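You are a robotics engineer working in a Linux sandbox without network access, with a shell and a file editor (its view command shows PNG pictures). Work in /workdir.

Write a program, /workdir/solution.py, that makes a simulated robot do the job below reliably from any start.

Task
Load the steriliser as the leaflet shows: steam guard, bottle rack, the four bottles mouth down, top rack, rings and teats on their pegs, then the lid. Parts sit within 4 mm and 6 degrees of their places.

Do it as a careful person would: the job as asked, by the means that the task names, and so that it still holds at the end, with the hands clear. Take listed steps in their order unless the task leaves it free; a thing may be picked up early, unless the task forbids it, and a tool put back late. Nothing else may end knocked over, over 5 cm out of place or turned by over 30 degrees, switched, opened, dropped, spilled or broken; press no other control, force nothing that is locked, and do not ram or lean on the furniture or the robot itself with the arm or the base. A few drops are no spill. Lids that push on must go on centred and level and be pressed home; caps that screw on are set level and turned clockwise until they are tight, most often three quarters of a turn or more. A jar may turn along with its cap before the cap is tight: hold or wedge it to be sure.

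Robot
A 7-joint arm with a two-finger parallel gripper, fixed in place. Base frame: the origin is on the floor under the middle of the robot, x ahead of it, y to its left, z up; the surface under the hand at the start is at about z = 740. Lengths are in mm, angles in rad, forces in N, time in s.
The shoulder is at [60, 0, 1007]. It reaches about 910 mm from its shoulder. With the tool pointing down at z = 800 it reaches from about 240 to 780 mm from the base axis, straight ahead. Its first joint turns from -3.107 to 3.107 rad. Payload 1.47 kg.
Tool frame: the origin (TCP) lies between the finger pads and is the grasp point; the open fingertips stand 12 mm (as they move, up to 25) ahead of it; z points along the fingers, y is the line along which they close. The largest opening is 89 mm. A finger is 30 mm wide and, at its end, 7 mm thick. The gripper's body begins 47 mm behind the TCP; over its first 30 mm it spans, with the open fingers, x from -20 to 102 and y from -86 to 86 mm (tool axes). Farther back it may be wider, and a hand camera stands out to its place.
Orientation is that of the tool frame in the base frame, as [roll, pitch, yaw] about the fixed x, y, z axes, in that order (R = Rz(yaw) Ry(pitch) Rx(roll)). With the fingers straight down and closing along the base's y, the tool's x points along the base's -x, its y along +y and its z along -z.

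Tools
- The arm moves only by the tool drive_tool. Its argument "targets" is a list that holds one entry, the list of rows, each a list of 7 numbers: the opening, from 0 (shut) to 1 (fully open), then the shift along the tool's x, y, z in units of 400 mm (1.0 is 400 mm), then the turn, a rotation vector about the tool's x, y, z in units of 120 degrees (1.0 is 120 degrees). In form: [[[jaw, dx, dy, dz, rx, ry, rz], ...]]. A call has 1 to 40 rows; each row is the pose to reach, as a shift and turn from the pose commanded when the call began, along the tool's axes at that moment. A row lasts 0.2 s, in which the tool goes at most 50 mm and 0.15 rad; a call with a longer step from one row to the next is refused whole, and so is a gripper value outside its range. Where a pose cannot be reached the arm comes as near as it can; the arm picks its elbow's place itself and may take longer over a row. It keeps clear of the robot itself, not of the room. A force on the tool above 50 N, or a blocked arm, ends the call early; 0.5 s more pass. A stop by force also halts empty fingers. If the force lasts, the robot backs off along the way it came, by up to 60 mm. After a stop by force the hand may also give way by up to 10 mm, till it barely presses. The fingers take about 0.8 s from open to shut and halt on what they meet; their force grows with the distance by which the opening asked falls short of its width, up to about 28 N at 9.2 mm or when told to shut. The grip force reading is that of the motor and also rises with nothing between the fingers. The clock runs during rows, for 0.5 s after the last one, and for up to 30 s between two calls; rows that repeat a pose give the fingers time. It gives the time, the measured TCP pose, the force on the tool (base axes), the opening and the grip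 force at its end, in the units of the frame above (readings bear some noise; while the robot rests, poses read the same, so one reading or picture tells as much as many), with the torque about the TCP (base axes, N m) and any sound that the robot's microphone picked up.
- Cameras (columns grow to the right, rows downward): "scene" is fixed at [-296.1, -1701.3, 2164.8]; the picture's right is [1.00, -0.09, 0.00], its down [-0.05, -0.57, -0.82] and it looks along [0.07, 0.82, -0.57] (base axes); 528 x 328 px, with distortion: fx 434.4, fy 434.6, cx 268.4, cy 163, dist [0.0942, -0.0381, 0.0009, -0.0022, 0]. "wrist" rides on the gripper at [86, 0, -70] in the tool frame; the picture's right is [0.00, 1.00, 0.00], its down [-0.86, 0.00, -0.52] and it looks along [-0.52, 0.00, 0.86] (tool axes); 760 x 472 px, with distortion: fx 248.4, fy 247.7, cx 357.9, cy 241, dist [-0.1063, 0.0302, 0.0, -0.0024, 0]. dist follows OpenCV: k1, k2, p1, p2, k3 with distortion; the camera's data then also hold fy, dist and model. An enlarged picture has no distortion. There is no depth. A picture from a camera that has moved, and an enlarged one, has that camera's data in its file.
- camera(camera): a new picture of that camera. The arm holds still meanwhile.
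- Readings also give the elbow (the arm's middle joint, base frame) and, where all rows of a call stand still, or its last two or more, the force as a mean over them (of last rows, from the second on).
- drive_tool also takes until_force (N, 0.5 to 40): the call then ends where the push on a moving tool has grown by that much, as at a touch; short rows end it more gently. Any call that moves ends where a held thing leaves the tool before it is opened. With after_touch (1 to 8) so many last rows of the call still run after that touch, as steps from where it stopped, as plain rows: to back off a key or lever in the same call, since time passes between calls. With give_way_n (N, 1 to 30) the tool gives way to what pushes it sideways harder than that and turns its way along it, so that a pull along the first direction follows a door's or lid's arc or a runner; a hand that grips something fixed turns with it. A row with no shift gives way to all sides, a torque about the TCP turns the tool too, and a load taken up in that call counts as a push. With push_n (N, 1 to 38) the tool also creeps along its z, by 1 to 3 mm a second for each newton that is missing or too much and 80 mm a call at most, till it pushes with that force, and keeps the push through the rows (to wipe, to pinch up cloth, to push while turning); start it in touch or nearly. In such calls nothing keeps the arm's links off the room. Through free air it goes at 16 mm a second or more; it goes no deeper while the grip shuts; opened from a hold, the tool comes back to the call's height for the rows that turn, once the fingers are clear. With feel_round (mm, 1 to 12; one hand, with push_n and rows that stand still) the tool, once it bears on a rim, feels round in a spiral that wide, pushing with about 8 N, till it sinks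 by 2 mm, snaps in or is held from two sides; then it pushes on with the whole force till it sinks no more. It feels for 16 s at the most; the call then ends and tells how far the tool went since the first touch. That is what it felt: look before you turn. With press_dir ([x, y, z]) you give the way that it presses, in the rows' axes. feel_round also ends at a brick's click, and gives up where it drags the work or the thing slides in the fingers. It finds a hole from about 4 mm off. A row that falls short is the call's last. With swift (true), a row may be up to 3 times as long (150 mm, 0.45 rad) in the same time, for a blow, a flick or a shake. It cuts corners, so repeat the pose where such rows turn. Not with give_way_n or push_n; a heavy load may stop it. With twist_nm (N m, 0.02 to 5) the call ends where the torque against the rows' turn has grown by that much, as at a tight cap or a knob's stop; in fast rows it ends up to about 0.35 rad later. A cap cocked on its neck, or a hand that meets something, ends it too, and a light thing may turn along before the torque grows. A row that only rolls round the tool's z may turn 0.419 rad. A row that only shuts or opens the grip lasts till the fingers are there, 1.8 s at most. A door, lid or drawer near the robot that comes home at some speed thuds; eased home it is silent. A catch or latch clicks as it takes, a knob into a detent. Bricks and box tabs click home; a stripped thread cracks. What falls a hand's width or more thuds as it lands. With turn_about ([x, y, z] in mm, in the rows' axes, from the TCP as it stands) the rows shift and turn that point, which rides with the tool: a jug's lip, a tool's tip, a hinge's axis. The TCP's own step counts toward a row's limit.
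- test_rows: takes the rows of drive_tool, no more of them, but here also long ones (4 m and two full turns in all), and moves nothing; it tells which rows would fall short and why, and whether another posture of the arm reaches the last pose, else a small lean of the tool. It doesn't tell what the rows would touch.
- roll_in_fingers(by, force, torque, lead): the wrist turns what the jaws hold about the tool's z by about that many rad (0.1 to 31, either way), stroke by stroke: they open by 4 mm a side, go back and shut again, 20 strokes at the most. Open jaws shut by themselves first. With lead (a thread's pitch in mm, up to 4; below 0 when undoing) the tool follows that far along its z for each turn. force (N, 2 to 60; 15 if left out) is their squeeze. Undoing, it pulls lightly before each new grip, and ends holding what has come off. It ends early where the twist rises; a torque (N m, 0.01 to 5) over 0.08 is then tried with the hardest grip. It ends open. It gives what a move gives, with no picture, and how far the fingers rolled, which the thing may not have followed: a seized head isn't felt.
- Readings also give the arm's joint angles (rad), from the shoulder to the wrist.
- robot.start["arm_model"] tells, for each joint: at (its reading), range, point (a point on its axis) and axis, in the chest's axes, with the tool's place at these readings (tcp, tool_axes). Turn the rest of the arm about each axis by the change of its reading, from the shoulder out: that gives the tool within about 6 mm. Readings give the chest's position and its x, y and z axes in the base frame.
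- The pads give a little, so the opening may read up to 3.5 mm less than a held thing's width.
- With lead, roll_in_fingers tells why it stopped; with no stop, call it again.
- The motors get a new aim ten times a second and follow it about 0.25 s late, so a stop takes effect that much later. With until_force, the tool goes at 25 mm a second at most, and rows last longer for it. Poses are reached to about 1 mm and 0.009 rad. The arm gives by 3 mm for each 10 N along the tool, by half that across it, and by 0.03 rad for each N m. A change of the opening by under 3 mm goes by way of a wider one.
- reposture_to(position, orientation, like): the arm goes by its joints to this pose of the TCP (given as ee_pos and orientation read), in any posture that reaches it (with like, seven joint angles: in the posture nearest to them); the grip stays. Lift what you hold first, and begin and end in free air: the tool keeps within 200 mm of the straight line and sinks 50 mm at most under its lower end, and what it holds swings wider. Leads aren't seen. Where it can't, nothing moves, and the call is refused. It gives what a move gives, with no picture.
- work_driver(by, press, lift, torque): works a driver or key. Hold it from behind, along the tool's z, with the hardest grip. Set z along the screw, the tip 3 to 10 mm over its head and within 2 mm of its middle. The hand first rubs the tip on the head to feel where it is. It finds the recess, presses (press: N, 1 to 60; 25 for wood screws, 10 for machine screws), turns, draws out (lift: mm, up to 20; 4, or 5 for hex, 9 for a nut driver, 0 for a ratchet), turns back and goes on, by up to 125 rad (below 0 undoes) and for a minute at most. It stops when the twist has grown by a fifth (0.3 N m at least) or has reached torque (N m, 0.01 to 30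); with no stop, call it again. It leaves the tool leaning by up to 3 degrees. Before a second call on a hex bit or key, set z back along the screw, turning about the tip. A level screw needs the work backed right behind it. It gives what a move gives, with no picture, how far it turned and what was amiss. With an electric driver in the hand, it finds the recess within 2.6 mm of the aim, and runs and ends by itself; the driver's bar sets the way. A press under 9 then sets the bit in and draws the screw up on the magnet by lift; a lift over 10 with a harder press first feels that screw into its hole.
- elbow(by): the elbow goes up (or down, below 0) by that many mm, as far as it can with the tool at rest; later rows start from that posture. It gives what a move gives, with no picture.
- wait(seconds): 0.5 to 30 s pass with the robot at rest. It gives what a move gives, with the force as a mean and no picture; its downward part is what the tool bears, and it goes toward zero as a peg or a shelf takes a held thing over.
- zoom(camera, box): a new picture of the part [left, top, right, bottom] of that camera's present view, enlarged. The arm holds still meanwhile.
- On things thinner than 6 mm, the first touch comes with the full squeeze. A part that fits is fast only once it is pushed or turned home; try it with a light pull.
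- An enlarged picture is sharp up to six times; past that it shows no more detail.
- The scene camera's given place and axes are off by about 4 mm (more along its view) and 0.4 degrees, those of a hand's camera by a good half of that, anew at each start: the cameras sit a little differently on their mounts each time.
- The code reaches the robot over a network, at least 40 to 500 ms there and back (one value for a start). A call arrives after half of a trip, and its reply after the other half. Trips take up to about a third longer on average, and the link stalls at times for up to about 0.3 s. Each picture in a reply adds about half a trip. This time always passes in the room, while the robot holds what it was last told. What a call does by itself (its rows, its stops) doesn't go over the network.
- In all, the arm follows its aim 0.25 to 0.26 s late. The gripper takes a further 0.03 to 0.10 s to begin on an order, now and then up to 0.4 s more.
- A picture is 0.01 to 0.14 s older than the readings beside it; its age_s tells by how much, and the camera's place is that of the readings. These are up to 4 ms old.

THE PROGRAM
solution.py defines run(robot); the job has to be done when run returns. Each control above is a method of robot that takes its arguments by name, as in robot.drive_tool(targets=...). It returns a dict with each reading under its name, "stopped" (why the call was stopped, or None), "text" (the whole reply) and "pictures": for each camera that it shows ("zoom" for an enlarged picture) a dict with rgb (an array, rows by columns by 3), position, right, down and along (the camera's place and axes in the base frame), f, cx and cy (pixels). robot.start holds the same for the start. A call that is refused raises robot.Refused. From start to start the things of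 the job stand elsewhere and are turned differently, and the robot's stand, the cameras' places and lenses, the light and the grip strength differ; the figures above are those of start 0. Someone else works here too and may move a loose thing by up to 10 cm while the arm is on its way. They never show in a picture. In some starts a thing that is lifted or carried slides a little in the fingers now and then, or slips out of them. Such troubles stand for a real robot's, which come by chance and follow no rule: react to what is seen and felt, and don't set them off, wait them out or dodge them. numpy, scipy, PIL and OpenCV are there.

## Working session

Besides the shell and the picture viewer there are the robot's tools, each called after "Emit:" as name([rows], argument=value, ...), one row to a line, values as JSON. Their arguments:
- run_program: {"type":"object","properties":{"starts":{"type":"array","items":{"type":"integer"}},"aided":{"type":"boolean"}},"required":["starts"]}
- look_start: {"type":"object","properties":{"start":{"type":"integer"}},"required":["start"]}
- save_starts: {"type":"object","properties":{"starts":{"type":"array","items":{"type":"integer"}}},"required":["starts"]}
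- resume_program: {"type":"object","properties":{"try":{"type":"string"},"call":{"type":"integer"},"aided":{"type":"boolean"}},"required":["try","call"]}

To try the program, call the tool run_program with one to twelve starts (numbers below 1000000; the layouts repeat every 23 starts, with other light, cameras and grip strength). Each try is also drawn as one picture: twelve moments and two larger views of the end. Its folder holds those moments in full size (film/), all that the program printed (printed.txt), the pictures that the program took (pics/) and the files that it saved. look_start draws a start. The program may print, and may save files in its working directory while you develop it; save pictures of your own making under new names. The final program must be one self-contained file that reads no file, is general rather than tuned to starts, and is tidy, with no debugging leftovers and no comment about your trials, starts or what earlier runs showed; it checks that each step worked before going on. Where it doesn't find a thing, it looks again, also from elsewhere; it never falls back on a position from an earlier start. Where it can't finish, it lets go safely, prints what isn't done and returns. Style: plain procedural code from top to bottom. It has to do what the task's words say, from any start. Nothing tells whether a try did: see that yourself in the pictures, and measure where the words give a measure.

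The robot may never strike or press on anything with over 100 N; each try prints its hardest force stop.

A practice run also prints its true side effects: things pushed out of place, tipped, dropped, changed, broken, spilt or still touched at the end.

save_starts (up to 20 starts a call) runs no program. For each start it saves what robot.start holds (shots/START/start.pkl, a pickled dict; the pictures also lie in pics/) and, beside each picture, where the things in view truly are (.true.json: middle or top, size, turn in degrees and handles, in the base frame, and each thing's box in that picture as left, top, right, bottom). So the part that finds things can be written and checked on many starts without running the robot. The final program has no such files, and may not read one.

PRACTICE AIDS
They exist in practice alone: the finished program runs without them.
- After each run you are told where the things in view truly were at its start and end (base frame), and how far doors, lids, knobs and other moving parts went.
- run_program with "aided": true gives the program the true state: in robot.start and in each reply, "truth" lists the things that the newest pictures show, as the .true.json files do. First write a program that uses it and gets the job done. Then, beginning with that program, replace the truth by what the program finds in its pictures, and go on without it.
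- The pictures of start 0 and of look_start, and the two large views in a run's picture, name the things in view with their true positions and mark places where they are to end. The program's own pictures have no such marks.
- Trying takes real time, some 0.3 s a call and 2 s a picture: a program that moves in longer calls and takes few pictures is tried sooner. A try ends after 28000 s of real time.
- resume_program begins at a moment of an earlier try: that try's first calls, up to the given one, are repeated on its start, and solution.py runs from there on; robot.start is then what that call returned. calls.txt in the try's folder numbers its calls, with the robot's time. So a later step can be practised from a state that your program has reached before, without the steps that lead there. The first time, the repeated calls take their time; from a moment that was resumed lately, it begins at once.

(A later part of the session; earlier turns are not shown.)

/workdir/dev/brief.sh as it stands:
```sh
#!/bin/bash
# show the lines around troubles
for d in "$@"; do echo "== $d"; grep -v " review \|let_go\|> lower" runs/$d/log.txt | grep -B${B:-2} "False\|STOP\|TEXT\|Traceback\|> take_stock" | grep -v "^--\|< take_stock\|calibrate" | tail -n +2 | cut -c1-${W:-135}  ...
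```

Emit:
run_program(starts=[10,14,15,16,17,18], aided=true)

```text
start 10: the program ran to its end; ended at 919 s after 628 calls; force stops 0; side effects: none; picture: runs/013_start10/film.png
truly, at the start (base frame, mm): steriliser base middle [435.0, 380.0, 769.0], turned -51.0 degrees; steam guard middle [594.0, 440.0, 749.0], turned -42.0 degrees; bottle rack middle [204.0, 472.0, 817.0], turned -42.0 degrees; top rack middle [73.0, 590.0, 761.0], turned -42.0 degrees; steriliser lid middle [207.0, 719.0, 848.0], turned -42.0 degrees; washed bottle middle [589.0, 302.0, 800.0], turned -45.0 degrees; washed ring middle [268.0, 289.0, 750.0], turned -160.0 degrees; washed teat middle [465.0, 205.0, 762.0], turned -145.0 degrees; washed bottle middle [720.0, 272.0, 796.0], turned 32.0 degrees; washed ring middle [643.0, 143.0, 754.0], turned -18.0 degrees; washed teat middle [445.0, 128.0, 758.0], turned 142.0 degrees; washed bottle middle [536.0, 240.0, 800.0], turned -85.0 degrees; washed ring middle [527.0, 145.0, 754.0], turned -139.0 degrees; washed teat middle [759.0, 168.0, 762.0], turned -47.0 degrees; washed bottle middle [644.0, 25.0, 800.0], turned 67.0 degrees; washed ring middle [733.0, 93.0, 754.0], turned 103.0 degrees
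truly, at the end (base frame, mm): steriliser base middle [435.0, 380.0, 769.0], turned -51.0 degrees; bottle rack middle [435.0, 380.0, 863.0], turned -51.0 degrees; top rack middle [435.0, 380.0, 929.0], turned -141.0 degrees; steriliser lid middle [207.0, 719.0, 848.0], turned -42.0 degrees; washed bottle middle [494.0, 374.0, 851.0], turned -84.0 degrees; washed ring middle [443.0, 446.0, 926.0], turned 102.0 degrees; washed bottle middle [429.0, 322.0, 851.0], turned 96.0 degrees; washed ring middle [369.0, 387.0, 926.0], turned 52.0 degrees; washed teat middle [445.0, 128.0, 758.0], turned 142.0 degrees; washed bottle middle [441.0, 439.0, 851.0], turned -57.0 degrees; washed ring middle [502.0, 373.0, 926.0], turned -93.0 degrees; washed teat middle [759.0, 168.0, 762.0], turned -47.0 degrees; washed bottle middle [378.0, 386.0, 851.0], turned 104.0 degrees; washed ring middle [733.0, 93.0, 754.0], turned 103.0 degrees; washed teat middle [705.0, -17.0, 758.0], turned 96.0 degrees; yellow baby t-shirt middle [877.0, -224.0, 771.0]
Not done: ring

start 14: the program ran to its end; ended at 837 s after 684 calls; force stops 0; side effects: none; picture: runs/013_start14/film.png
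truly, at the start (base frame, mm): steriliser base middle [573.0, 188.0, 769.0], turned -89.0 degrees; steam guard middle [582.0, 346.0, 753.0], turned 151.0 degrees; bottle rack middle [449.0, 386.0, 817.0], turned -90.0 degrees; top rack middle [449.0, 562.0, 761.0], turned -90.0 degrees; steriliser lid middle [632.0, 508.0, 848.0], turned -177.0 degrees; washed bottle middle [411.0, 234.0, 796.0], turned -149.0 degrees; washed ring middle [621.0, -363.0, 750.0], turned -172.0 degrees; washed teat middle [714.0, 41.0, 758.0], turned 167.0 degrees; washed bottle middle [734.0, -129.0, 796.0], turned 21.0 degrees; washed ring middle [537.0, -244.0, 754.0], turned 116.0 degrees; washed teat middle [371.0, 27.0, 758.0], turned 170.0 degrees; washed bottle middle [713.0, -45.0, 796.0], turned 92.0 degrees; washed ring middle [470.0, -8.0, 754.0], turned 108.0 degrees; washed teat middle [415.0, 100.0, 758.0], turned 110.0 degrees; washed bottle middle [585.0, 1.0, 800.0], turned -120.0 degrees; washed ring middle [478.0, -382.0, 750.0], turned -18.0 degrees
truly, at the end (base frame, mm): steriliser base middle [573.0, 188.0, 769.0], turned -89.0 degrees; bottle rack middle [572.0, 188.0, 863.0], turned -179.0 degrees; top rack middle [573.0, 187.0, 929.0], turned -179.0 degrees; steriliser lid middle [572.0, 187.0, 894.0], turned -180.0 degrees; washed bottle middle [614.0, 148.0, 851.0], turned 151.0 degrees; washed ring middle [527.0, 140.0, 926.0], turned -178.0 degrees; washed teat middle [516.0, 186.0, 934.0], turned -114.0 degrees; washed ring middle [525.0, 234.0, 926.0], turned -118.0 degrees; washed teat middle [572.0, 242.0, 934.0], turned 177.0 degrees; washed bottle middle [532.0, 146.0, 851.0], turned 142.0 degrees; washed ring middle [620.0, 142.0, 926.0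], turned 31.0 degrees; washed teat middle [629.0, 188.0, 934.0], turned 171.0 degrees; washed ring middle [618.0, 235.0, 926.0], turned -10.0 degrees; washed teat middle [574.0, 134.0, 934.0], turned 32.0 degrees; steriliser leaflet middle [909.0, 67.0, 873.0], turned -84.0 degrees

start 15: the program ran to its end; ended at 772 s after 613 calls; force stops 0; side effects: none; picture: runs/013_start15/film.png
truly, at the start (base frame, mm): steriliser base middle [361.0, 389.0, 769.0], turned -45.0 degrees; steam guard middle [304.0, 611.0, 753.0], turned 3.0 degrees; bottle rack middle [121.0, 458.0, 817.0], turned -50.0 degrees; top rack middle [7.0, 592.0, 761.0], turned -50.0 degrees; steriliser lid middle [156.0, 702.0, 848.0], turned -50.0 degrees; washed bottle middle [479.0, 491.0, 796.0], turned 16.0 degrees; washed ring middle [494.0, 258.0, 754.0], turned 3.0 degrees; washed teat middle [329.0, 245.0, 758.0], turned 129.0 degrees; washed bottle middle [626.0, 226.0, 800.0], turned -51.0 degrees; washed ring middle [663.0, 346.0, 750.0], turned 86.0 degrees; washed teat middle [265.0, 205.0, 758.0], turned 157.0 degrees; washed bottle middle [730.0, 262.0, 796.0], turned -133.0 degrees; washed ring middle [366.0, 108.0, 750.0], turned 68.0 degrees; washed teat middle [577.0, 398.0, 758.0], turned -123.0 degrees; washed bottle middle [775.0, 81.0, 796.0], turned 83.0 degrees; washed ring middle [581.0, -87.0, 750.0], turned -169.0 degrees
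truly, at the end (base frame, mm): steriliser base middle [361.0, 389.0, 769.0], turned -45.0 degrees; bottle rack middle [361.0, 388.0, 863.0], turned -45.0 degrees; top rack middle [361.0, 388.0, 929.0], turned -135.0 degrees; steriliser lid middle [361.0, 389.0, 894.0], turned -45.0 degrees; washed bottle middle [420.0, 388.0, 851.0], turned -29.0 degrees; washed ring middle [360.0, 321.0, 926.0], turned -43.0 degrees; washed teat middle [401.0, 426.0, 934.0], turned 125.0 degrees; washed ring middle [294.0, 387.0, 926.0], turned 154.0 degrees; washed teat middle [323.0, 427.0, 934.0], turned 141.0 degrees; washed ring middle [361.0, 453.0, 926.0], turned 65.0 degrees; washed teat middle [323.0, 350.0, 934.0], turned -115.0 degrees; washed bottle middle [360.0, 329.0, 851.0], turned 170.0 degrees; washed ring middle [427.0, 388.0, 926.0], turned -52.0 degrees; washed teat middle [400.0, 350.0, 934.0], turned 159.0 degrees; steriliser leaflet middle [579.0, 629.0, 873.0], turned -45.0 degrees

start 16: the program ran to its end; ended at 601 s after 473 calls; force stops 0; side effects: none; picture: runs/013_start16/film.png
truly, at the start (base frame, mm): steriliser base middle [572.0, 71.0, 769.0], turned 165.0 degrees; steam guard middle [656.0, 253.0, 753.0], turned 57.0 degrees; bottle rack middle [418.0, 287.0, 817.0], turned -90.0 degrees; top rack middle [418.0, 463.0, 761.0], turned -90.0 degrees; steriliser lid middle [603.0, 450.0, 848.0], turned -90.0 degrees; washed bottle middle [717.0, -284.0, 796.0], turned 180.0 degrees; washed ring middle [347.0, 0.0, 750.0], turned 7.0 degrees; washed teat middle [336.0, -114.0, 758.0], turned 75.0 degrees; washed bottle middle [589.0, -217.0, 800.0], turned -115.0 degrees; washed ring middle [599.0, -142.0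, 754.0], turned -166.0 degrees; washed teat middle [677.0, -183.0, 758.0], turned -155.0 degrees; washed bottle middle [412.0, 77.0, 796.0], turned 6.0 degrees; washed ring middle [492.0, -478.0, 750.0], turned 24.0 degrees; washed teat middle [512.0, -244.0, 762.0], turned 92.0 degrees; washed bottle middle [763.0, -395.0, 796.0], turned 87.0 degrees; washed ring middle [406.0, -194.0, 754.0], turned -81.0 degrees
truly, at the end (base frame, mm): steriliser base middle [572.0, 71.0, 769.0], turned 165.0 degrees; bottle rack middle [573.0, 72.0, 863.0], turned -105.0 degrees; top rack middle [572.0, 72.0, 929.0], turned 164.0 degrees; steriliser lid middle [603.0, 450.0, 848.0], turned -90.0 degrees; washed bottle middle [601.0, 21.0, 851.0], turned 147.0 degrees; washed ring middle [599.0, -142.0, 754.0], turned -166.0 degrees; washed teat middle [677.0, -183.0, 758.0], turned -155.0 degrees; washed bottle middle [521.0, 43.0, 851.0], turned 28.0 degrees; washed ring middle [630.0, 105.0, 926.0], turned 45.0 degrees; washed teat middle [512.0, -244.0, 762.0], turned 92.0 degrees; washed bottle middle [624.0, 103.0, 851.0], turned -6.0 degrees; washed ring middle [604.0, 14.0, 926.0], turned -85.0 degrees; washed teat middle [476.0, -185.0, 762.0], turned -176.0 degrees; yellow baby t-shirt middle [413.0, -678.0, 771.0]; folded yellow baby t-shirt middle [620.0, -655.0, 770.0], turned -89.0 degrees
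Not done: ring

start 17: the program ran to its end; ended at 1043 s after 731 calls; force stops 0; side effects: none; picture: runs/013_start17/film.png
truly, at the start (base frame, mm): steriliser base middle [465.0, 269.0, 769.0], turned -83.0 degrees; steam guard middle [564.0, 493.0, 753.0], turned -93.0 degrees; bottle rack middle [368.0, 487.0, 817.0], turned -90.0 degrees; top rack middle [368.0, 663.0, 761.0], turned -90.0 degrees; steriliser lid middle [553.0, 650.0, 848.0], turned -90.0 degrees; washed bottle middle [298.0, -4.0, 796.0], turned 102.0 degrees; washed ring middle [626.0, 6.0, 750.0], turned 76.0 degrees; washed bottle middle [622.0, 188.0, 796.0], turned 168.0 degrees; washed ring middle [660.0, -258.0, 750.0], turned -67.0 degrees; washed teat middle [322.0, 249.0, 758.0], turned -7.0 degrees; washed bottle middle [269.0, 92.0, 796.0], turned 42.0 degrees; washed ring middle [410.0, -134.0, 754.0], turned -4.0 degrees; washed teat middle [670.0, -125.0, 758.0], turned -58.0 degrees; washed bottle middle [415.0, -299.0, 796.0], turned 112.0 degrees; washed ring middle [436.0, 11.0, 754.0], turned 172.0 degrees; washed teat middle [306.0, -162.0, 758.0], turned -17.0 degrees
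truly, at the end (base frame, mm): steriliser base middle [465.0, 269.0, 769.0], turned -83.0 degrees; bottle rack middle [466.0, 270.0, 863.0], turned -173.0 degrees; top rack middle [467.0, 270.0, 929.0], turned -173.0 degrees; steriliser lid middle [466.0, 269.0, 894.0], turned -83.0 degrees; washed ring middle [425.0, 218.0, 926.0], turned 106.0 degrees; washed teat middle [411.0, 264.0, 934.0], turned -159.0 degrees; washed bottle middle [431.0, 224.0, 851.0], turned -154.0 degrees; washed ring middle [507.0, 321.0, 926.0], turned -57.0 degrees; washed teat middle [521.0, 276.0, 934.0], turned 17.0 degrees; washed bottle middle [513.0, 233.0, 851.0], turned 12.0 degrees; washed ring middle [414.0, 312.0, 926.0], turned 122.0 degrees; washed teat middle [461.0, 324.0, 934.0], turned -38.0 degrees; washed bottle middle [421.0, 307.0, 851.0], turned 155.0 degrees; washed ring middle [519.0, 229.0, 926.0], turned -145.0 degrees; washed teat middle [474.0, 217.0, 934.0], turned 42.0 degrees; steriliser leaflet middle [785.0, 190.0, 873.0], turned -86.0 degrees

start 18: the program ran to its end; ended at 972 s after 624 calls; force stops 0; side effects: none; picture: runs/013_start18/film.png
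truly, at the start (base frame, mm): steriliser base middle [571.0, 68.0, 769.0], turned -102.0 degrees; steam guard middle [632.0, 261.0, 753.0], turned -122.0 degrees; bottle rack middle [417.0, 288.0, 817.0], turned -90.0 degrees; top rack middle [419.0, 464.0, 761.0], turned -90.0 degrees; steriliser lid middle [604.0, 450.0, 848.0], turned -90.0 degrees; washed bottle middle [408.0, -109.0, 800.0], turned 12.0 degrees; washed ring middle [316.0, -77.0, 750.0], turned 55.0 degrees; washed teat middle [354.0, -193.0, 758.0], turned -152.0 degrees; washed bottle middle [694.0, -288.0, 796.0], turned 164.0 degrees; washed ring middle [365.0, 133.0, 750.0], turned -170.0 degrees; washed teat middle [353.0, -273.0, 758.0], turned 83.0 degrees; washed bottle middle [688.0, -92.0, 796.0], turned -160.0 degrees; washed ring middle [329.0, -405.0, 750.0], turned -16.0 degrees; washed teat middle [495.0, -252.0, 762.0], turned -76.0 degrees; washed bottle middle [552.0, -499.0, 796.0], turned -4.0 degrees; washed ring middle [542.0, -188.0, 754.0], turned -159.0 degrees
truly, at the end (base frame, mm): steriliser base middle [570.0, 68.0, 769.0], turned -102.0 degrees; bottle rack middle [570.0, 69.0, 863.0], turned -102.0 degrees; top rack middle [570.0, 69.0, 929.0], turned 168.0 degrees; steriliser lid middle [571.0, 70.0, 894.0], turned -102.0 degrees; washed ring middle [626.0, 105.0, 926.0], turned 21.0 degrees; washed teat middle [581.0, 124.0, 934.0], turned -128.0 degrees; washed ring middle [513.0, 32.0, 926.0], turned 118.0 degrees; washed teat middle [516.0, 81.0, 934.0], turned 126.0 degrees; washed bottle middle [601.0, 18.0, 851.0], turned 152.0 degrees; washed ring middle [605.0, 14.0, 926.0], turned 27.0 degrees; washed teat middle [559.0, 16.0, 934.0], turned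 -45.0 degrees; washed bottle middle [520.0, 37.0, 851.0], turned 81.0 degrees; washed ring middle [533.0, 124.0, 926.0], turned -118.0 degrees; washed teat middle [623.0, 58.0, 934.0], turned 30.0 degrees; steriliser leaflet middle [856.0, -27.0, 873.0], turned -95.0 degrees
```

```bash
cd /workdir; export OMP_NUM_THREADS=1; sed -i 's/| grep -B/| grep -v "straighten_arm\\|short by\\|^--" | grep -B/; s/"False\\|STOP/"False\\|None F.*op [0-7]\\|check_seat None\\|STOP/' dev/brief.sh; B=1 N=9 W=150 dev/brief.sh 013_start{10,14,15,16,17,18}; grep -c "> straighten" runs/013*/log.txt;  grep -h "short by" runs/013*/log.txt | cut -c1-200; python dev/events.py 013_start{10,14,15,16,17,18} | grep -v "in hand" | cut -c1-130
```

```text
== 013_start10
 158 #101 p24  > put rack[203.1 471.1 768.3]
 158 #102 p24  STOP drive_tool stopped in row 4: the held thing left the tool; the commanded pose is now the measured one
 158 #102 p24  TEXT drive_tool 0] chest axes: [[1.0, 0.0, 0.0], [0.0, 1.0, 0.0], [0.0, 0.0, 1.0]] stopped in row 4: the held thing left the tool; the 
 161 #102 p24  < put False F [0.1, 0.2, 0.2] op 0.0
 164 #104 p24  > take_stock 
 231 #148 p37    fit rack take q0.75 d [ 1.  -2.  -3.2] [-0.8  1.   0.8] true[-1.1  0.1 -5.8] tilt 0
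 235 #150 p37  < take False F [-0.2, 0.2, 0.1] op 20.6
 235 #150 p37  > take_stock 
 548 #376 p85  > put top rack[ 73.8 589.1 768.3]
== 013_start14
 765 #640 p123 > feel_in 
 784 #642 p123 < feel_in None F [2.3, 2.9, 3.4] op 30.8
 791 #647 p124   fit lid g q0.88 d [2.6 0.4 1.8] [-0.1 -0.8 -1.1] true[-0.9  0.1 -2.2] tilt 0
 791 #647 p124 < check_seat False F [-0.8, -1.1, 0.4] op 88.3
== 013_start15
== 013_start16
 494 #390 p83  < check_seat True F [1.5, 0.2, -0.2] op 89.1
 494 #390 p83  > take_stock 
 530 #419 p92  > take_stock 
 566 #446 p101 > take_stock 
== 013_start17
 677 #466 p90    fit ring take q0.73 d [ 1.9  1.4 -3.7] [ 0.2 -3.3 -0. ] true[-0.2  0.8 -6.5] tilt 0
 681 #468 p90  < take False F [-0.2, 0.0, 0.3] op 57.6
 681 #468 p90  > take_stock 
== 013_start18
 143 #76  p19  > feel_in 
 143 #77  p19  STOP drive_tool stopped in row 2: it sank and bears again, or is held from two sides; the commanded pose is now the measured one
 153 #78  p19  < feel_in None F [0.1, 0.6, 0.2] op 13.7
runs/013_start10/log.txt:5
runs/013_start14/log.txt:2
runs/013_start15/log.txt:5
runs/013_start16/log.txt:4
runs/013_start17/log.txt:5
runs/013_start18/log.txt:4
013_start10
  p20 new guard [435. 381. 777.] tilt 0 nearest None
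  p25 new rack [219. 478. 817.] tilt 0 nearest None
  p38 new rack [219. 479. 817.] tilt 0 nearest None
  p53 new rack [435. 381. 863.] tilt 0 nearest None
  p60 new bottle [441. 440. 851.] tilt 0 nearest (array([644.,  25., 800.]), 'p59')
  p67 new bottle [378. 386. 851.] tilt 0 nearest None
  p74 new bottle [430. 322. 851.] tilt 0 nearest (array([378., 386., 851.]), 'p73')
  p81 new bottle [495. 374. 851.] tilt 0 nearest (array([430., 322., 851.]), 'p80')
  p86 new top rack [ 74. 592. 761.] tilt 0 nearest None
  p101 new top rack [435. 380. 929.] tilt 0 nearest None
  p108 new ring [501. 374. 926.] tilt 0 nearest (array([733.,  93., 754.]), 'p107')
  p115 new ring [369. 388. 926.] tilt 0 nearest (array([501., 374., 926.]), 'p114')
  p122 new ring [443. 446. 926.] tilt 0 nearest (array([502., 374., 926.]), 'p121')
013_start14
  p20 new guard [574. 187. 777.] tilt 0 nearest None
  p27 new rack [572. 188. 863.] tilt 0 nearest None
  p34 new bottle [614. 230. 851.] tilt 0 nearest None
  p41 new bottle [531. 230. 851.] tilt 0 nearest (array([614., 230., 851.]), 'p40')
  p48 new bottle [533. 146. 851.] tilt 0 nearest (array([615., 229., 851.]), 'p47')
  p55 new bottle [616. 147. 851.] tilt 0 nearest (array([615., 229., 851.]), 'p54')
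  p62 new top rack [572. 187. 929.] tilt 0 nearest None
  p69 new ring [618. 142. 926.] tilt 0 nearest (array([ 478., -382.,  750.]), 'p68')
  p76 new ring [525. 234. 926.] tilt 0 nearest (array([618., 142., 926.]), 'p75')
  p83 new ring [617. 234. 926.] tilt 0 nearest None
  p90 new ring [526. 141. 926.] tilt 0 nearest (array([618., 141., 926.]), 'p89')
  p104 new teat [573. 242. 934.] tilt 0 nearest (array([415., 100., 758.]), 'p103')
  p111 new teat [628. 188. 934.] tilt 0 nearest None
  p118 new teat [516. 186. 934.] tilt 0 nearest (array([572., 242., 934.]), 'p117')
013_start15
  p20 new guard [361. 389. 777.] tilt 0 nearest None
  p27 new rack [361. 388. 863.] tilt 0 nearest None
  p34 new bottle [361. 448. 851.] tilt 0 nearest (array([730., 262., 796.]), 'p33')
  p41 new bottle [301. 388. 851.] tilt 0 nearest (array([775.,  81., 796.]), 'p40')
  p48 new bottle [360. 329. 851.] tilt 0 nearest None
  p55 new bottle [420. 388. 851.] tilt 0 nearest (array([361., 448., 851.]), 'p54')
  p62 new top rack [362. 388. 929.] tilt 0 nearest None
  p69 new ring [427. 388. 926.] tilt 0 nearest None
  p76 new ring [295. 388. 926.] tilt 0 nearest (array([427., 388., 926.]), 'p75')
  p83 new ring [362. 453. 926.] tilt 0 nearest (array([428., 388., 926.]), 'p82')
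  p90 new ring [360. 322. 926.] tilt 0 nearest (array([295., 387., 926.]), 'p89')
  p104 new teat [324. 428. 934.] tilt 0 nearest (array([577., 398., 758.]), 'p103')
  p111 new teat [401. 426. 934.] tilt 0 nearest (array([324., 428., 934.]), 'p110')
  p118 new teat [323. 350. 934.] tilt 0 nearest None
013_start16
  p20 new guard [572.  72. 777.] tilt 0 nearest None
  p27 new rack [573.  72. 863.] tilt 0 nearest None
  p34 new bottle [624. 103. 851.] tilt 0 nearest None
  p41 new bottle [543. 124. 851.] tilt 0 nearest (array([624., 103., 851.]), 'p40')
  p48 new bottle [521.  42. 851.] tilt 0 nearest (array([624., 103., 851.]), 'p47')
  p55 new bottle [601.  20. 851.] tilt 0 nearest (array([521.,  42., 851.]), 'p54')
  p62 new top rack [573.  72. 929.] tilt 0 nearest None
  p69 new ring [605.  16. 926.] tilt 0 nearest None
  p76 new ring [538. 129. 926.] tilt 0 nearest (array([605.,  16., 926.]), 'p75')
  p83 new ring [630. 105. 926.] tilt 0 nearest (array([605.,  14., 926.]), 'p82')
013_start17
  p20 new guard [465. 271. 777.] tilt 0 nearest None
  p27 new rack [466. 269. 863.] tilt 0 nearest None
  p34 new bottle [513. 232. 851.] tilt 0 nearest (array([ 415., -299.,  796.]), 'p33')
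  p41 new bottle [504. 314. 851.] tilt 0 nearest (array([513., 232., 851.]), 'p40')
  p51 new bottle [421. 306. 851.] tilt 0 nearest None
  p58 new bottle [431. 224. 851.] tilt 0 nearest (array([512., 231., 851.]), 'p57')
  p65 new top rack [467. 271. 929.] tilt 0 nearest None
  p72 new ring [519. 230. 926.] tilt 0 nearest None
  p79 new ring [414. 312. 926.] tilt 0 nearest (array([519., 230., 926.]), 'p78')
  p86 new ring [506. 321. 926.] tilt 0 nearest (array([414., 312., 926.]), 'p85')
  p91 new ring [627.   8. 750.] tilt 0 nearest (array([519., 228., 926.]), 'p90')
  p106 new ring [424. 219. 926.] tilt 0 nearest (array([413., 312., 926.]), 'p105')
013_start18
  p20 new guard [570.  67. 777.] tilt 0 nearest None
  p27 new rack [570.  70. 863.] tilt 0 nearest None
  p34 new bottle [618. 102. 851.] tilt 0 nearest (array([688., -92., 796.]), 'p33')
  p41 new bottle [537. 119. 851.] tilt 0 nearest (array([618., 102., 851.]), 'p40')
  p48 new bottle [520.  37. 851.] tilt 0 nearest None
  p55 new bottle [601.  18. 851.] tilt 0 nearest (array([520.,  37., 851.]), 'p54')
  p62 new top rack [570.  69. 929.] tilt 0 nearest None
  p69 new ring [605.  14. 926.] tilt 0 nearest (array([ 542., -188.,  754.]), 'p68')
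  p76 new ring [533. 124. 926.] tilt 0 nearest None
  p83 new ring [626. 105. 926.] tilt 0 nearest (array([606.,  14., 926.]), 'p82')
  p90 new ring [514.  33. 926.] tilt 0 nearest (array([532., 124., 926.]), 'p89')
  p97 new teat [559.  16. 934.] tilt 0 nearest None
  p104 new teat [581. 124. 934.] tilt 0 nearest (array([559.,  16., 934.]), 'p103')
```

```bash
cd /workdir && ls && wc -l src/* && cat build.sh && cat src/a_geo.py src/b_move.py
```

```text
build.sh
dev
pics
runs
shots
solution.py
src
start0
view
  178 src/a_geo.py
  289 src/b_move.py
  201 src/c_see.py
   59 src/d_find.py
  185 src/e_survey.py
  233 src/f_work.py
  100 src/t_aided.py
   52 src/t_dev.py
   25 src/t_survey.py
 1322 total
#!/bin/bash
# build.sh [dev]
cd /workdir; cat src/[a-h]_*.py > solution.py
[ "$1" = dev ] && cat src/t_dev.py >> solution.py
python -c "import ast;ast.parse(open('solution.py').read())"; wc -l solution.py
"""Load the bottle steriliser: guard, bottle rack, bottles, top rack, rings, teats, lid.

Lengths are in mm and angles in degrees. A pose is a 4 x 4 matrix in the base frame. The frame
of a part lies in the middle of its foot, with z up as the part is loaded. `job` is the dict that
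holds the robot, its last reading, the camera's calibration and what is known of each thing.
"""
import cv2
import numpy as np
from scipy.spatial.transform import Rotation

# ---------------------------------------------------------------- poses and shapes


def shift(x=0.0, y=0.0, z=0.0):
    pose = np.eye(4)
    pose[:3, 3] = x, y, z
    return pose


def turn(x=0.0, y=0.0, z=0.0):
    """The pose that turns by a rotation vector."""
    pose = np.eye(4)
    pose[:3, :3] = cv2.Rodrigues(np.radians([x, y, z]))[0]
    return pose


def turn_of(pose):
    return Rotation.from_matrix(pose[:3, :3]).as_rotvec(degrees=True)


def carry(pose, points):
    return np.asarray(points) @ pose[:3, :3].T + pose[:3, 3]


def yaw_of(pose):
    return np.degrees(np.arctan2(pose[1, 0], pose[0, 0]))


def tilt_of(pose):
    return np.degrees(np.arccos(np.clip(pose[2, 2], -1, 1)))


def wrap(angle, period=360.0):
    return (angle + period / 2) % period - period / 2


def gap(a, b):
    """The level distance between two poses."""
    return np.linalg.norm(a[:2, 3] - b[:2, 3])


def circle(radius, z, x=0.0, y=0.0):
    angles = np.linspace(0, 2 * np.pi, 48, endpoint=False)
    return np.c_[x + radius * np.cos(angles), y + radius * np.sin(angles), np.full(48, z)]


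def oblong(half_x, half_y, corner, z):
    arc = circle(corner, z, half_x - corner, half_y - corner)[:13:2]
    return np.vstack([arc, arc[::-1] * [-1, 1, 1], arc * [-1, -1, 1], arc[::-1] * [1, -1, 1]])


def lathe(*profile, x=0.0, y=0.0):
    return np.vstack([circle(radius, z, x, y) for radius, z in profile])


def block(half, corner, *heights):
    return np.vstack([oblong(half, half, corner, z) for z in heights])


def fourfold(piece):
    return [carry(turn(z=angle), piece) for angle in (0, 90, 180, 270)]


def corners(low, high):
    return np.stack(np.meshgrid(*zip(low, high)), -1).reshape(-1, 3).astype(float)


def tray(half_x, half_y):
    floor = corners((-half_x, -half_y, 0), (half_x, half_y, 4))
    rims = [corners((half_x - 5, -half_y, 0), (half_x, half_y, 12)),
            corners((-half_x, half_y - 5, 0), (half_x, half_y, 12))]
    return [floor, *rims, *(rim * [-1, -1, 1] for rim in rims)]


# Each kind of thing as a list of convex pieces.
SHAPE = {
    'base': [block(90, 18, 0, 50.5)],
    'guard': [lathe((29.9, 0.9), (30.3, 4.3)), lathe((7, 4.3), (7, 19))],
    'rack': [block(74.9, 16, 0, 4.4), lathe((10.4, 5), (10.4, 122)), block(6, 0.1, 122, 143.5),
             *fourfold(lathe((13.5, 5), (4.6, 64), x=42, y=42))],
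    'bottle': [lathe((17.5, 0), (19, 5), (19, 12), (17.5, 17)),
               lathe((17.5, 17), (25.5, 34), (24, 65)),
               lathe((24, 65), (25.3, 100), (24.7, 109.5), (23, 112))],
    'top rack': [block(74.9, 16, 0, 3.8), block(11, 0.1, 4, 34),
                 *fourfold(lathe((11.5, 4), (11.5, 23), (6, 31), x=47, y=47)),
                 *fourfold(lathe((8, 4), (8, 7.5), (5, 11), x=55))],
    'ring': [lathe((24.3, 0.4), (24, 12.6)), lathe((20.8, 12.6), (20.8, 18.7), (18.6, 21))],
    'teat': [lathe((14.9, 0), (14.5, 7), (12.4, 12), (5.7, 18.5)),
             lathe((5, 18.5), (6.3, 30.4), (4.4, 34.7), (2, 36))],
    'lid': [np.vstack([block(85.8, 15, 0, 171), block(83.4, 15, 177)]),
            lathe((20, 177), (20, 180), (13, 200)), lathe((15.9, 204.7), (14, 208.5))],
    'rack tray': [np.vstack([oblong(174.6, 184.6, 13, z) for z in (0, 10)])],
    'draining tray': [np.vstack([oblong(160, 130, 14, z) for z in (0, 10)]),
                      *(lathe((14, 4), (3.5, 64), x=x, y=80) for x in (-118.5, -39.5, 39.5, 118.5))],
    'leaflet': [np.array([[x, y, z] for x in (-211, 211) for y, z in ((0, 0), (146, 265))])],
}
HEIGHT = {kind: np.vstack(pieces)[:, 2].max() for kind, pieces in SHAPE.items()}
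TRAYS = ('rack tray', 'draining tray')
SQUARE = ('base', 'rack', 'top rack', 'lid')

# The same for keeping clear of things: with the base's ribs, hollow trays and the leaflet's prop.
BULK = {
    **SHAPE,
    'base': [*SHAPE['base'], *fourfold(corners((76, -55, 50), (82, 55, 59)))],
    'rack tray': tray(174.6, 184.6),
    'draining tray': tray(160, 130) + [circle(radius, z, x, 80) for x in (-118.5, -39.5, 39.5, 118.5)
                                       for radius, z in ((14, 20), (11, 35), (8.5, 50), (6, 64))],
    'leaflet': [corners((-211, 0.55 * z - 12, 0), (211, 230, z)) for z in range(20, 290, 20)],
}

# Where each kind goes: the thing that bears it, its seats in that thing's frame, and how far
# above its seat it first meets something.
SEATS = {
    'guard': ('base', [shift(z=28)], 22),
    'rack': ('base', [shift(z=50)], 9),
    'bottle': ('rack', [turn(z=a) @ shift(42, 42, 5) for a in (0, 90, 180, 270)], 60),
    'top rack': ('rack', [shift(z=122)], 24),
    'ring': ('top rack', [turn(z=a) @ shift(47, 47, 4) for a in (0, 180, 90, 270)], 27),
    'teat': ('top rack', [turn(z=a) @ shift(55, 0, 4) for a in (0, 180, 90, 270)], 7),
    'lid': ('base', [shift(z=50)], 162),
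}

# How each kind is gripped: its width there, the lowest height of the pads, and the opening with
# which the fingers come.
GRIP = {
    'guard': (14, 6.5, 44),
    'rack': (12, 123.5, 44),
    'bottle': (50, 86, 80),
    'top rack': (22, 9, 52),
    'ring': (48.4, 2.5, 72),
    'teat': (12.4, 21, 44),
    'lid': (32, 187, 66),
}

TABLE = 740.0
WIDEST = 88.8
FINGERS_DOWN = turn(x=180)
CAMERA = np.array([[0, -0.856, -0.517, 86], [1, 0, 0, 0], [0, -0.517, 0.856, -70.5], [0, 0, 0, 1]])


def lead(opening):
    """How far the fingertips stand ahead of the TCP."""
    return np.sqrt(55 ** 2 - (opening / 2 - 9) ** 2) - 30


def attitude(heading, lean):
    """The hand with its camera toward `heading` and its fingers leaning that way from plumb."""
    return turn(z=heading) @ turn(y=-lean) @ FINGERS_DOWN


def box_points(low, high, spacing):
    axes = [np.linspace(a, b, int(abs(b - a) / spacing) + 2) for a, b in zip(low, high)]
    grid = np.stack(np.meshgrid(*axes), -1).reshape(-1, 3)
    return grid[((grid == low) | (grid == high)).any(1)]


def hand_points(opening):
    """Points on the skin of the fingers and, with some room to spare, of the gripper's body."""
    inner, tip = opening / 2, lead(opening)
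    finger = np.vstack([box_points((-14.5, inner, tip - 10), (14.5, inner + 7, tip), 5),
                        box_points((-14.5, inner, tip - 34), (14.5, inner + 12, tip - 10), 6),
                        box_points((-17, inner, -47), (17, inner + 34, tip - 34), 8)])
    return np.vstack([finger, finger * [1, -1, 1],
                      box_points((-24, -inner - 44, -77), (24, inner + 44, -43), 9),
                      box_points((24, -55, -110), (106, 55, -41), 9),
                      box_points((-42, -70, -190), (42, 70, -74), 12)])


# ---------------------------------------------------------------- the arm


def arm_chain(job, angles):
    """The tool's pose, and a point on each joint's axis with that axis, at these joint angles."""
    model, pose, points, axes = job['arm'], job['chest'], [], []
    for point, axis, change in zip(model['point'], model['axis'], angles - np.array(model['at'])):
        points.append(carry(pose, point))
        axes.append(pose[:3, :3] @ axis)
        step = turn(*np.degrees(change) * np.array(axis))
        step[:3, 3] = point - step[:3, :3] @ point
        pose = pose @ step
    tool = shift(*model['tcp'])
    tool[:3, :3] = np.array(model['tool_axes']).T
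    return pose @ tool, np.array(points), np.array(axes)


def bearing(job, pose):
    """The direction in which a pose lies from the shoulder, and how far out."""
    x, y = pose[:2, 3] - job['shoulder'][:2]
    return np.degrees(np.arctan2(y, x)), np.hypot(x, y)


def solve_arm(job, pose):
    """Joint angles for a pose, with the elbow up and not stretched; None where there are none."""
    direction = bearing(job, pose)[0]
    angles = np.radians([direction, 23, 0, 80, 0, 70, wrap(direction - yaw_of(pose))])
    low, high = np.array(job['arm']['range']).T + [[0.1], [-0.1]]
    low[3], free = 0.72, [0, 1, 3, 4, 5, 6]
    for _ in range(25):
        tool, points, axes = arm_chain(job, angles)
        miss = np.r_[pose[:3, 3] - tool[:3, 3], 300 * np.radians(turn_of(pose @ np.linalg.inv(tool)))]
        if np.abs(miss).max() < 1:
            return angles
        slope = np.vstack([np.cross(axes, tool[:3, 3] - points).T, 300 * axes.T])[:, free]
        step = np.linalg.solve(slope.T @ slope + 100 * np.eye(6), slope.T @ miss)
        angles[free] += step * min(1, 0.4 / np.abs(step).max())
        angles = np.clip(angles, low, high)
    return None


def tool_pose(job):
    pose = shift(*job['reading']['ee_pos'])
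    pose[:3, :3] = Rotation.from_euler('xyz', job['reading']['orientation']).as_matrix()
    return pose


def blend(a, b, share):
    pose = a @ turn(*share * turn_of(np.linalg.inv(a) @ b))
    pose[:3, 3] = a[:3, 3] + share * (b[:3, 3] - a[:3, 3])
    return pose


def follow(job, poses, step=40.0, **options):
    """Drive through the poses by `step` mm a row; gives why it stopped early, or None."""
    poses = [tool_pose(job), *poses]
    lengths = [max(np.linalg.norm(b[:3, 3] - a[:3, 3]) / step,
                   np.linalg.norm(turn_of(np.linalg.inv(a) @ b)) / 7, 1e-6)
               for a, b in zip(poses, poses[1:])]
    marks = np.r_[0, np.cumsum(lengths)]
    shares = np.interp(np.linspace(0, marks[-1], int(marks[-1]) + 2)[1:], marks, range(len(poses)))
    stops = []
    for share in shares:
        index = min(int(share), len(poses) - 2)
        stops.append(blend(poses[index], poses[index + 1], share - index))
    for first in range(0, len(stops), 40):
        back = np.linalg.inv(tool_pose(job))
        rows = [[job['jaw'] / WIDEST, *(back @ stop)[:3, 3] / 400, *turn_of(back @ stop) / 120]
                for stop in stops[first:first + 40]]
        job['reading'] = job['robot'].drive_tool(targets=[np.array(rows).tolist()], **options)
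        if job['reading']['stopped']:
            return job['reading']['stopped']
    return 'fell short' if np.linalg.norm(tool_pose(job)[:3, 3] - poses[-1][:3, 3]) > 8 else None


def set_jaw(job, opening):
    job['jaw'] = float(np.clip(opening, 0, WIDEST))
    job['reading'] = job['robot'].drive_tool(targets=[[[job['jaw'] / WIDEST] + [0.0] * 6]])


def rest(job):
    job['reading'] = job['robot'].wait(seconds=0.5)


def settle(job, goal, point=(0, 0, 0), within=0.5):
    """Work the joints' play out until this point of the tool is over its place at `goal`."""
    for _ in range(5):
        miss = carry(goal, point) - carry(tool_pose(job), point)
        if np.linalg.norm(miss * [1, 1, 0.5]) < within:
            return
        if follow(job, [shift(*miss) @ tool_pose(job)]):
            return


# ---------------------------------------------------------------- room to move

CELL = 2.0
CORNER = np.array([-200.0, -800.0])
CELLS = (900, 650)


def cells_of(points):
    """The map's column and row under each point."""
    cells = np.round((np.asarray(points)[..., :2] - CORNER) / CELL).astype(np.int32)
    return np.clip(cells, 0, [CELLS[1] - 1, CELLS[0] - 1])


def disc(radius):
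    span = np.arange(-int(radius / CELL), int(radius / CELL) + 1) * CELL
    return (np.hypot(span, span[:, None]) <= radius).astype(np.uint8)


def relief(job, leave_out=()):
    """The height of the counter and of all that stands on it, as a map."""
    heights = np.full(CELLS, TABLE, np.float32)
    pieces = [carry(thing['pose'], piece) for thing in job['things'] for piece in BULK[thing['kind']]
              if not any(thing is other for other in (job['held'], *leave_out))]
    for piece in sorted(pieces, key=lambda piece: piece[:, 2].max()):
        cv2.fillConvexPoly(heights, cv2.convexHull(cells_of(piece)), piece[:, 2].max())
    return heights


def sunk(heights, points):
    """How deep the deepest point lies under the map; below zero where all are above it."""
    cells = cells_of(points)
    return (heights[cells[:, 1], cells[:, 0]] - points[:, 2]).max()


def arm_is_free(job, heights, pose):
    """Whether the pose is in reach with the forearm and wrist well above the map."""
    angles = solve_arm(job, pose)
    if angles is None:
        return False
    joints = arm_chain(job, angles)[1]
    spine = np.vstack([np.linspace(joints[3], joints[5], 14),
                       np.linspace(joints[5], carry(pose, (0, 0, -260)), 4),
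                       np.linspace(carry(pose, (0, 0, -260)), carry(pose, (0, 0, -180)), 4)])
    skin = np.vstack([circle(60, -25)[::4], circle(35, -60)[::6], [[0, 0, -65]]])
    return sunk(heights, (spine[:, None] + skin).reshape(-1, 3)) < 0


def load_points(kind):
    """Points on a part that stand for it while it is carried."""
    points = np.vstack(SHAPE[kind])
    foot = box_points(points.min(0), points.max(0) * [1, 1, 0], 12)
    if kind not in SQUARE:
        foot = foot[np.hypot(foot[:, 0], foot[:, 1]) < points[:, 0].max()]
    return np.vstack([points[::2], foot])


def arch(job, heights, points, start, goal, inward):
    """Poses that take these points of the tool up, round the shoulder over the map, and down."""
    ends = []
    for pose in (start, goal):
        direction, out = bearing(job, pose)
        angles = Rotation.from_matrix((turn(z=-direction) @ pose @ FINGERS_DOWN)[:3, :3])
        ends.append([direction, out, pose[2, 3], *angles.as_euler('ZYX', degrees=True)])
    count = int(max((gap(start, goal) + 2 * inward) / 15, abs(ends[1][3] - ends[0][3]) / 6)) + 2
    poses = []
    for share, (direction, out, z, *angles) in zip(np.linspace(0, 1, count), np.linspace(*ends, count)):
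        pose = shift(out - inward * np.sin(np.pi * share), 0, z)
        pose[:3, :3] = Rotation.from_euler('ZYX', angles, degrees=True).as_matrix()
        poses.append(shift(*job['shoulder'][:2]) @ turn(z=direction) @ pose @ FINGERS_DOWN)
    needed = np.array([pose[2, 3] + max(0, sunk(heights, carry(pose, points)) + 22) for pose in poses])
    levels = np.minimum(np.maximum.accumulate(needed), np.maximum.accumulate(needed[::-1])[::-1])
    levels = np.max([levels, np.r_[levels[1:], 0], np.r_[0, levels[:-1]]], axis=0)
    return [shift(z=z - pose[2, 3]) @ pose for z, pose in zip(levels, poses)] + [goal]


def route(job, heights, points, start, goal):
    """The plainest arch that the arm can follow, and the number of its poses out of reach."""
    best = (None, np.inf)
    for inward in (0, 70, 140):
        poses = arch(job, heights, points, start, goal, inward)
        best = min(best, (poses, sum(solve_arm(job, pose) is None for pose in poses[::2])), key=lambda way: way[1])
        if best[1] == 0:
            break
    return best


def moving_points(job):
    """Points on the hand and on what it holds."""
    if not job['held']:
        return hand_points(job['jaw'])
    kind = job['held']['kind']
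    return np.vstack([hand_points(GRIP[kind][0]), carry(job['grip'], load_points(kind))])


def station(job, direction, out, z, lean):
    """The pose of the hand this far out from the shoulder, with its camera outward."""
    return shift(*job['shoulder'][:2]) @ turn(z=direction) @ shift(out, 0, z) @ attitude(0, lean)


def straighten_arm(job):
    """High over the counter, go back to the posture that `solve_arm` reckons with."""
    pose = tool_pose(job)
    follow(job, [shift(z=max(0, 1130 - pose[2, 3])) @ pose])
    pose = station(job, bearing(job, pose)[0], 400, 1150, 25)
    job['reading'] = job['robot'].reposture_to(
        position=pose[:3, 3].tolist(), like=solve_arm(job, pose).tolist(),
        orientation=Rotation.from_matrix(pose[:3, :3]).as_euler('xyz').tolist())


def keep_posture(job):
    if abs(job['reading']['joint angles'][2]) > 0.5:
        straighten_arm(job)


def raised(job, pose):
    """A pose, lifted as far as the hand and its load need to stay clear of everything."""
    depth = sunk(cv2.dilate(relief(job), disc(20)), carry(pose, moving_points(job)))
    return shift(z=max(0, depth + 22)) @ pose


def travel(job, goal):
    """Go to a pose over whatever is in the way; gives why it stopped early, or None."""
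    poses = route(job, cv2.dilate(relief(job), disc(20)), moving_points(job), tool_pose(job), goal)[0]
    return follow(job, poses, 30.0 if job['held'] else 45.0)


# ---------------------------------------------------------------- choosing a grip

MARGINS = (20, 13, 9, 6, 4, 2)


def grips(kind):
    """The ways to hold an upright part, each as its cost and the tool's pose in the part's frame."""
    width, lowest, _ = GRIP[kind]
    for lean in (0, 10, -10, 20, -17) + (() if kind == 'guard' else (30, 40)):
        for aside in (0, 6, -6) if lean == 0 and kind in ('bottle', 'ring', 'teat') else (0,):
            back = np.clip(lean / 3, -8, 8)
            height = lowest + (14.5 - abs(back)) * abs(np.sin(np.radians(lean)))
            pose = shift(z=height) @ attitude(0, lean) @ shift(back + aside, 0, -lead(width))
            cost = (lean / (22 if lean > 0 else 10)) ** 2 + abs(aside) / 2
            for heading in (0, 30, 60) if kind == 'lid' else (0,):
                yield cost + (heading > 0), turn(z=heading) @ pose


def best_stance(job, maps, kind, place, hold, openings, rise):
    """The cheapest tool pose that holds a part at `place`, turned in any way that looks the same.

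    The hand needs room there at these openings, and the arm has to reach `rise` higher.
    """
    points, choices = np.vstack([hand_points(opening) for opening in openings]), []
    for angle in range(0, 360, 90 if kind in SQUARE else 6):
        pose = place @ turn(z=angle) @ hold
        twist, skin = abs(wrap(yaw_of(pose) - bearing(job, pose)[0])), carry(pose, points)
        room = next((margin for margin in MARGINS if sunk(maps[margin], skin) < 0), 0)
        if room and twist < 150:
            choices.append(((twist / 70) ** 2 + 30 / room, pose))
    for cost, pose in sorted(choices, key=lambda choice: choice[0])[:25]:
        if arm_is_free(job, maps[MARGINS[1]], pose) and solve_arm(job, shift(z=rise) @ pose) is not None:
            return cost, pose
    return np.inf, None


def maps_round(job, thing, place):
    """The maps for holding a part at a place; the fingers follow the guard into the base's well."""
    inside = thing['kind'] == 'guard' and gap(place, one(job, 'base')['pose']) < 15
    heights = relief(job, [thing, one(job, 'base')] if inside else [thing])
    return {margin: cv2.dilate(heights, disc(margin)) for margin in MARGINS}


def seat_stance(job, maps, kind, seat, hold):
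    width = GRIP[kind][0]
    return best_stance(job, maps, kind, seat, hold, (width, width + 10), SEATS[kind][2] + 30)


def plan_pick(job, thing, seat):
    """The tool pose that takes the part so that it can be carried to its seat, or None."""
    kind, best = thing['kind'], (np.inf, None)
    width, _, opening = GRIP[kind]
    here, there = maps_round(job, thing, thing['pose']), maps_round(job, thing, seat)
    for cost, hold in sorted(grips(kind), key=lambda grip: grip[0]):
        if cost + 60 / MARGINS[0] > best[0]:
            break
        taking, start = best_stance(job, here, kind, thing['pose'], hold, (width, opening), 80)
        setting, goal = (np.inf, None) if start is None else seat_stance(job, there, kind, seat, hold)
        if cost + taking + setting < best[0]:
            points = np.vstack([hand_points(width), carry(np.linalg.inv(hold), load_points(kind))])
            cost += 20 * (route(job, here[MARGINS[0]], points, start, goal)[1] > 0)
            best = min(best, (cost + taking + setting, start), key=lambda choice: choice[0])
    return best[1]


def one(job, kind):
    return next((thing for thing in job['things'] if thing['kind'] == kind), None)
```

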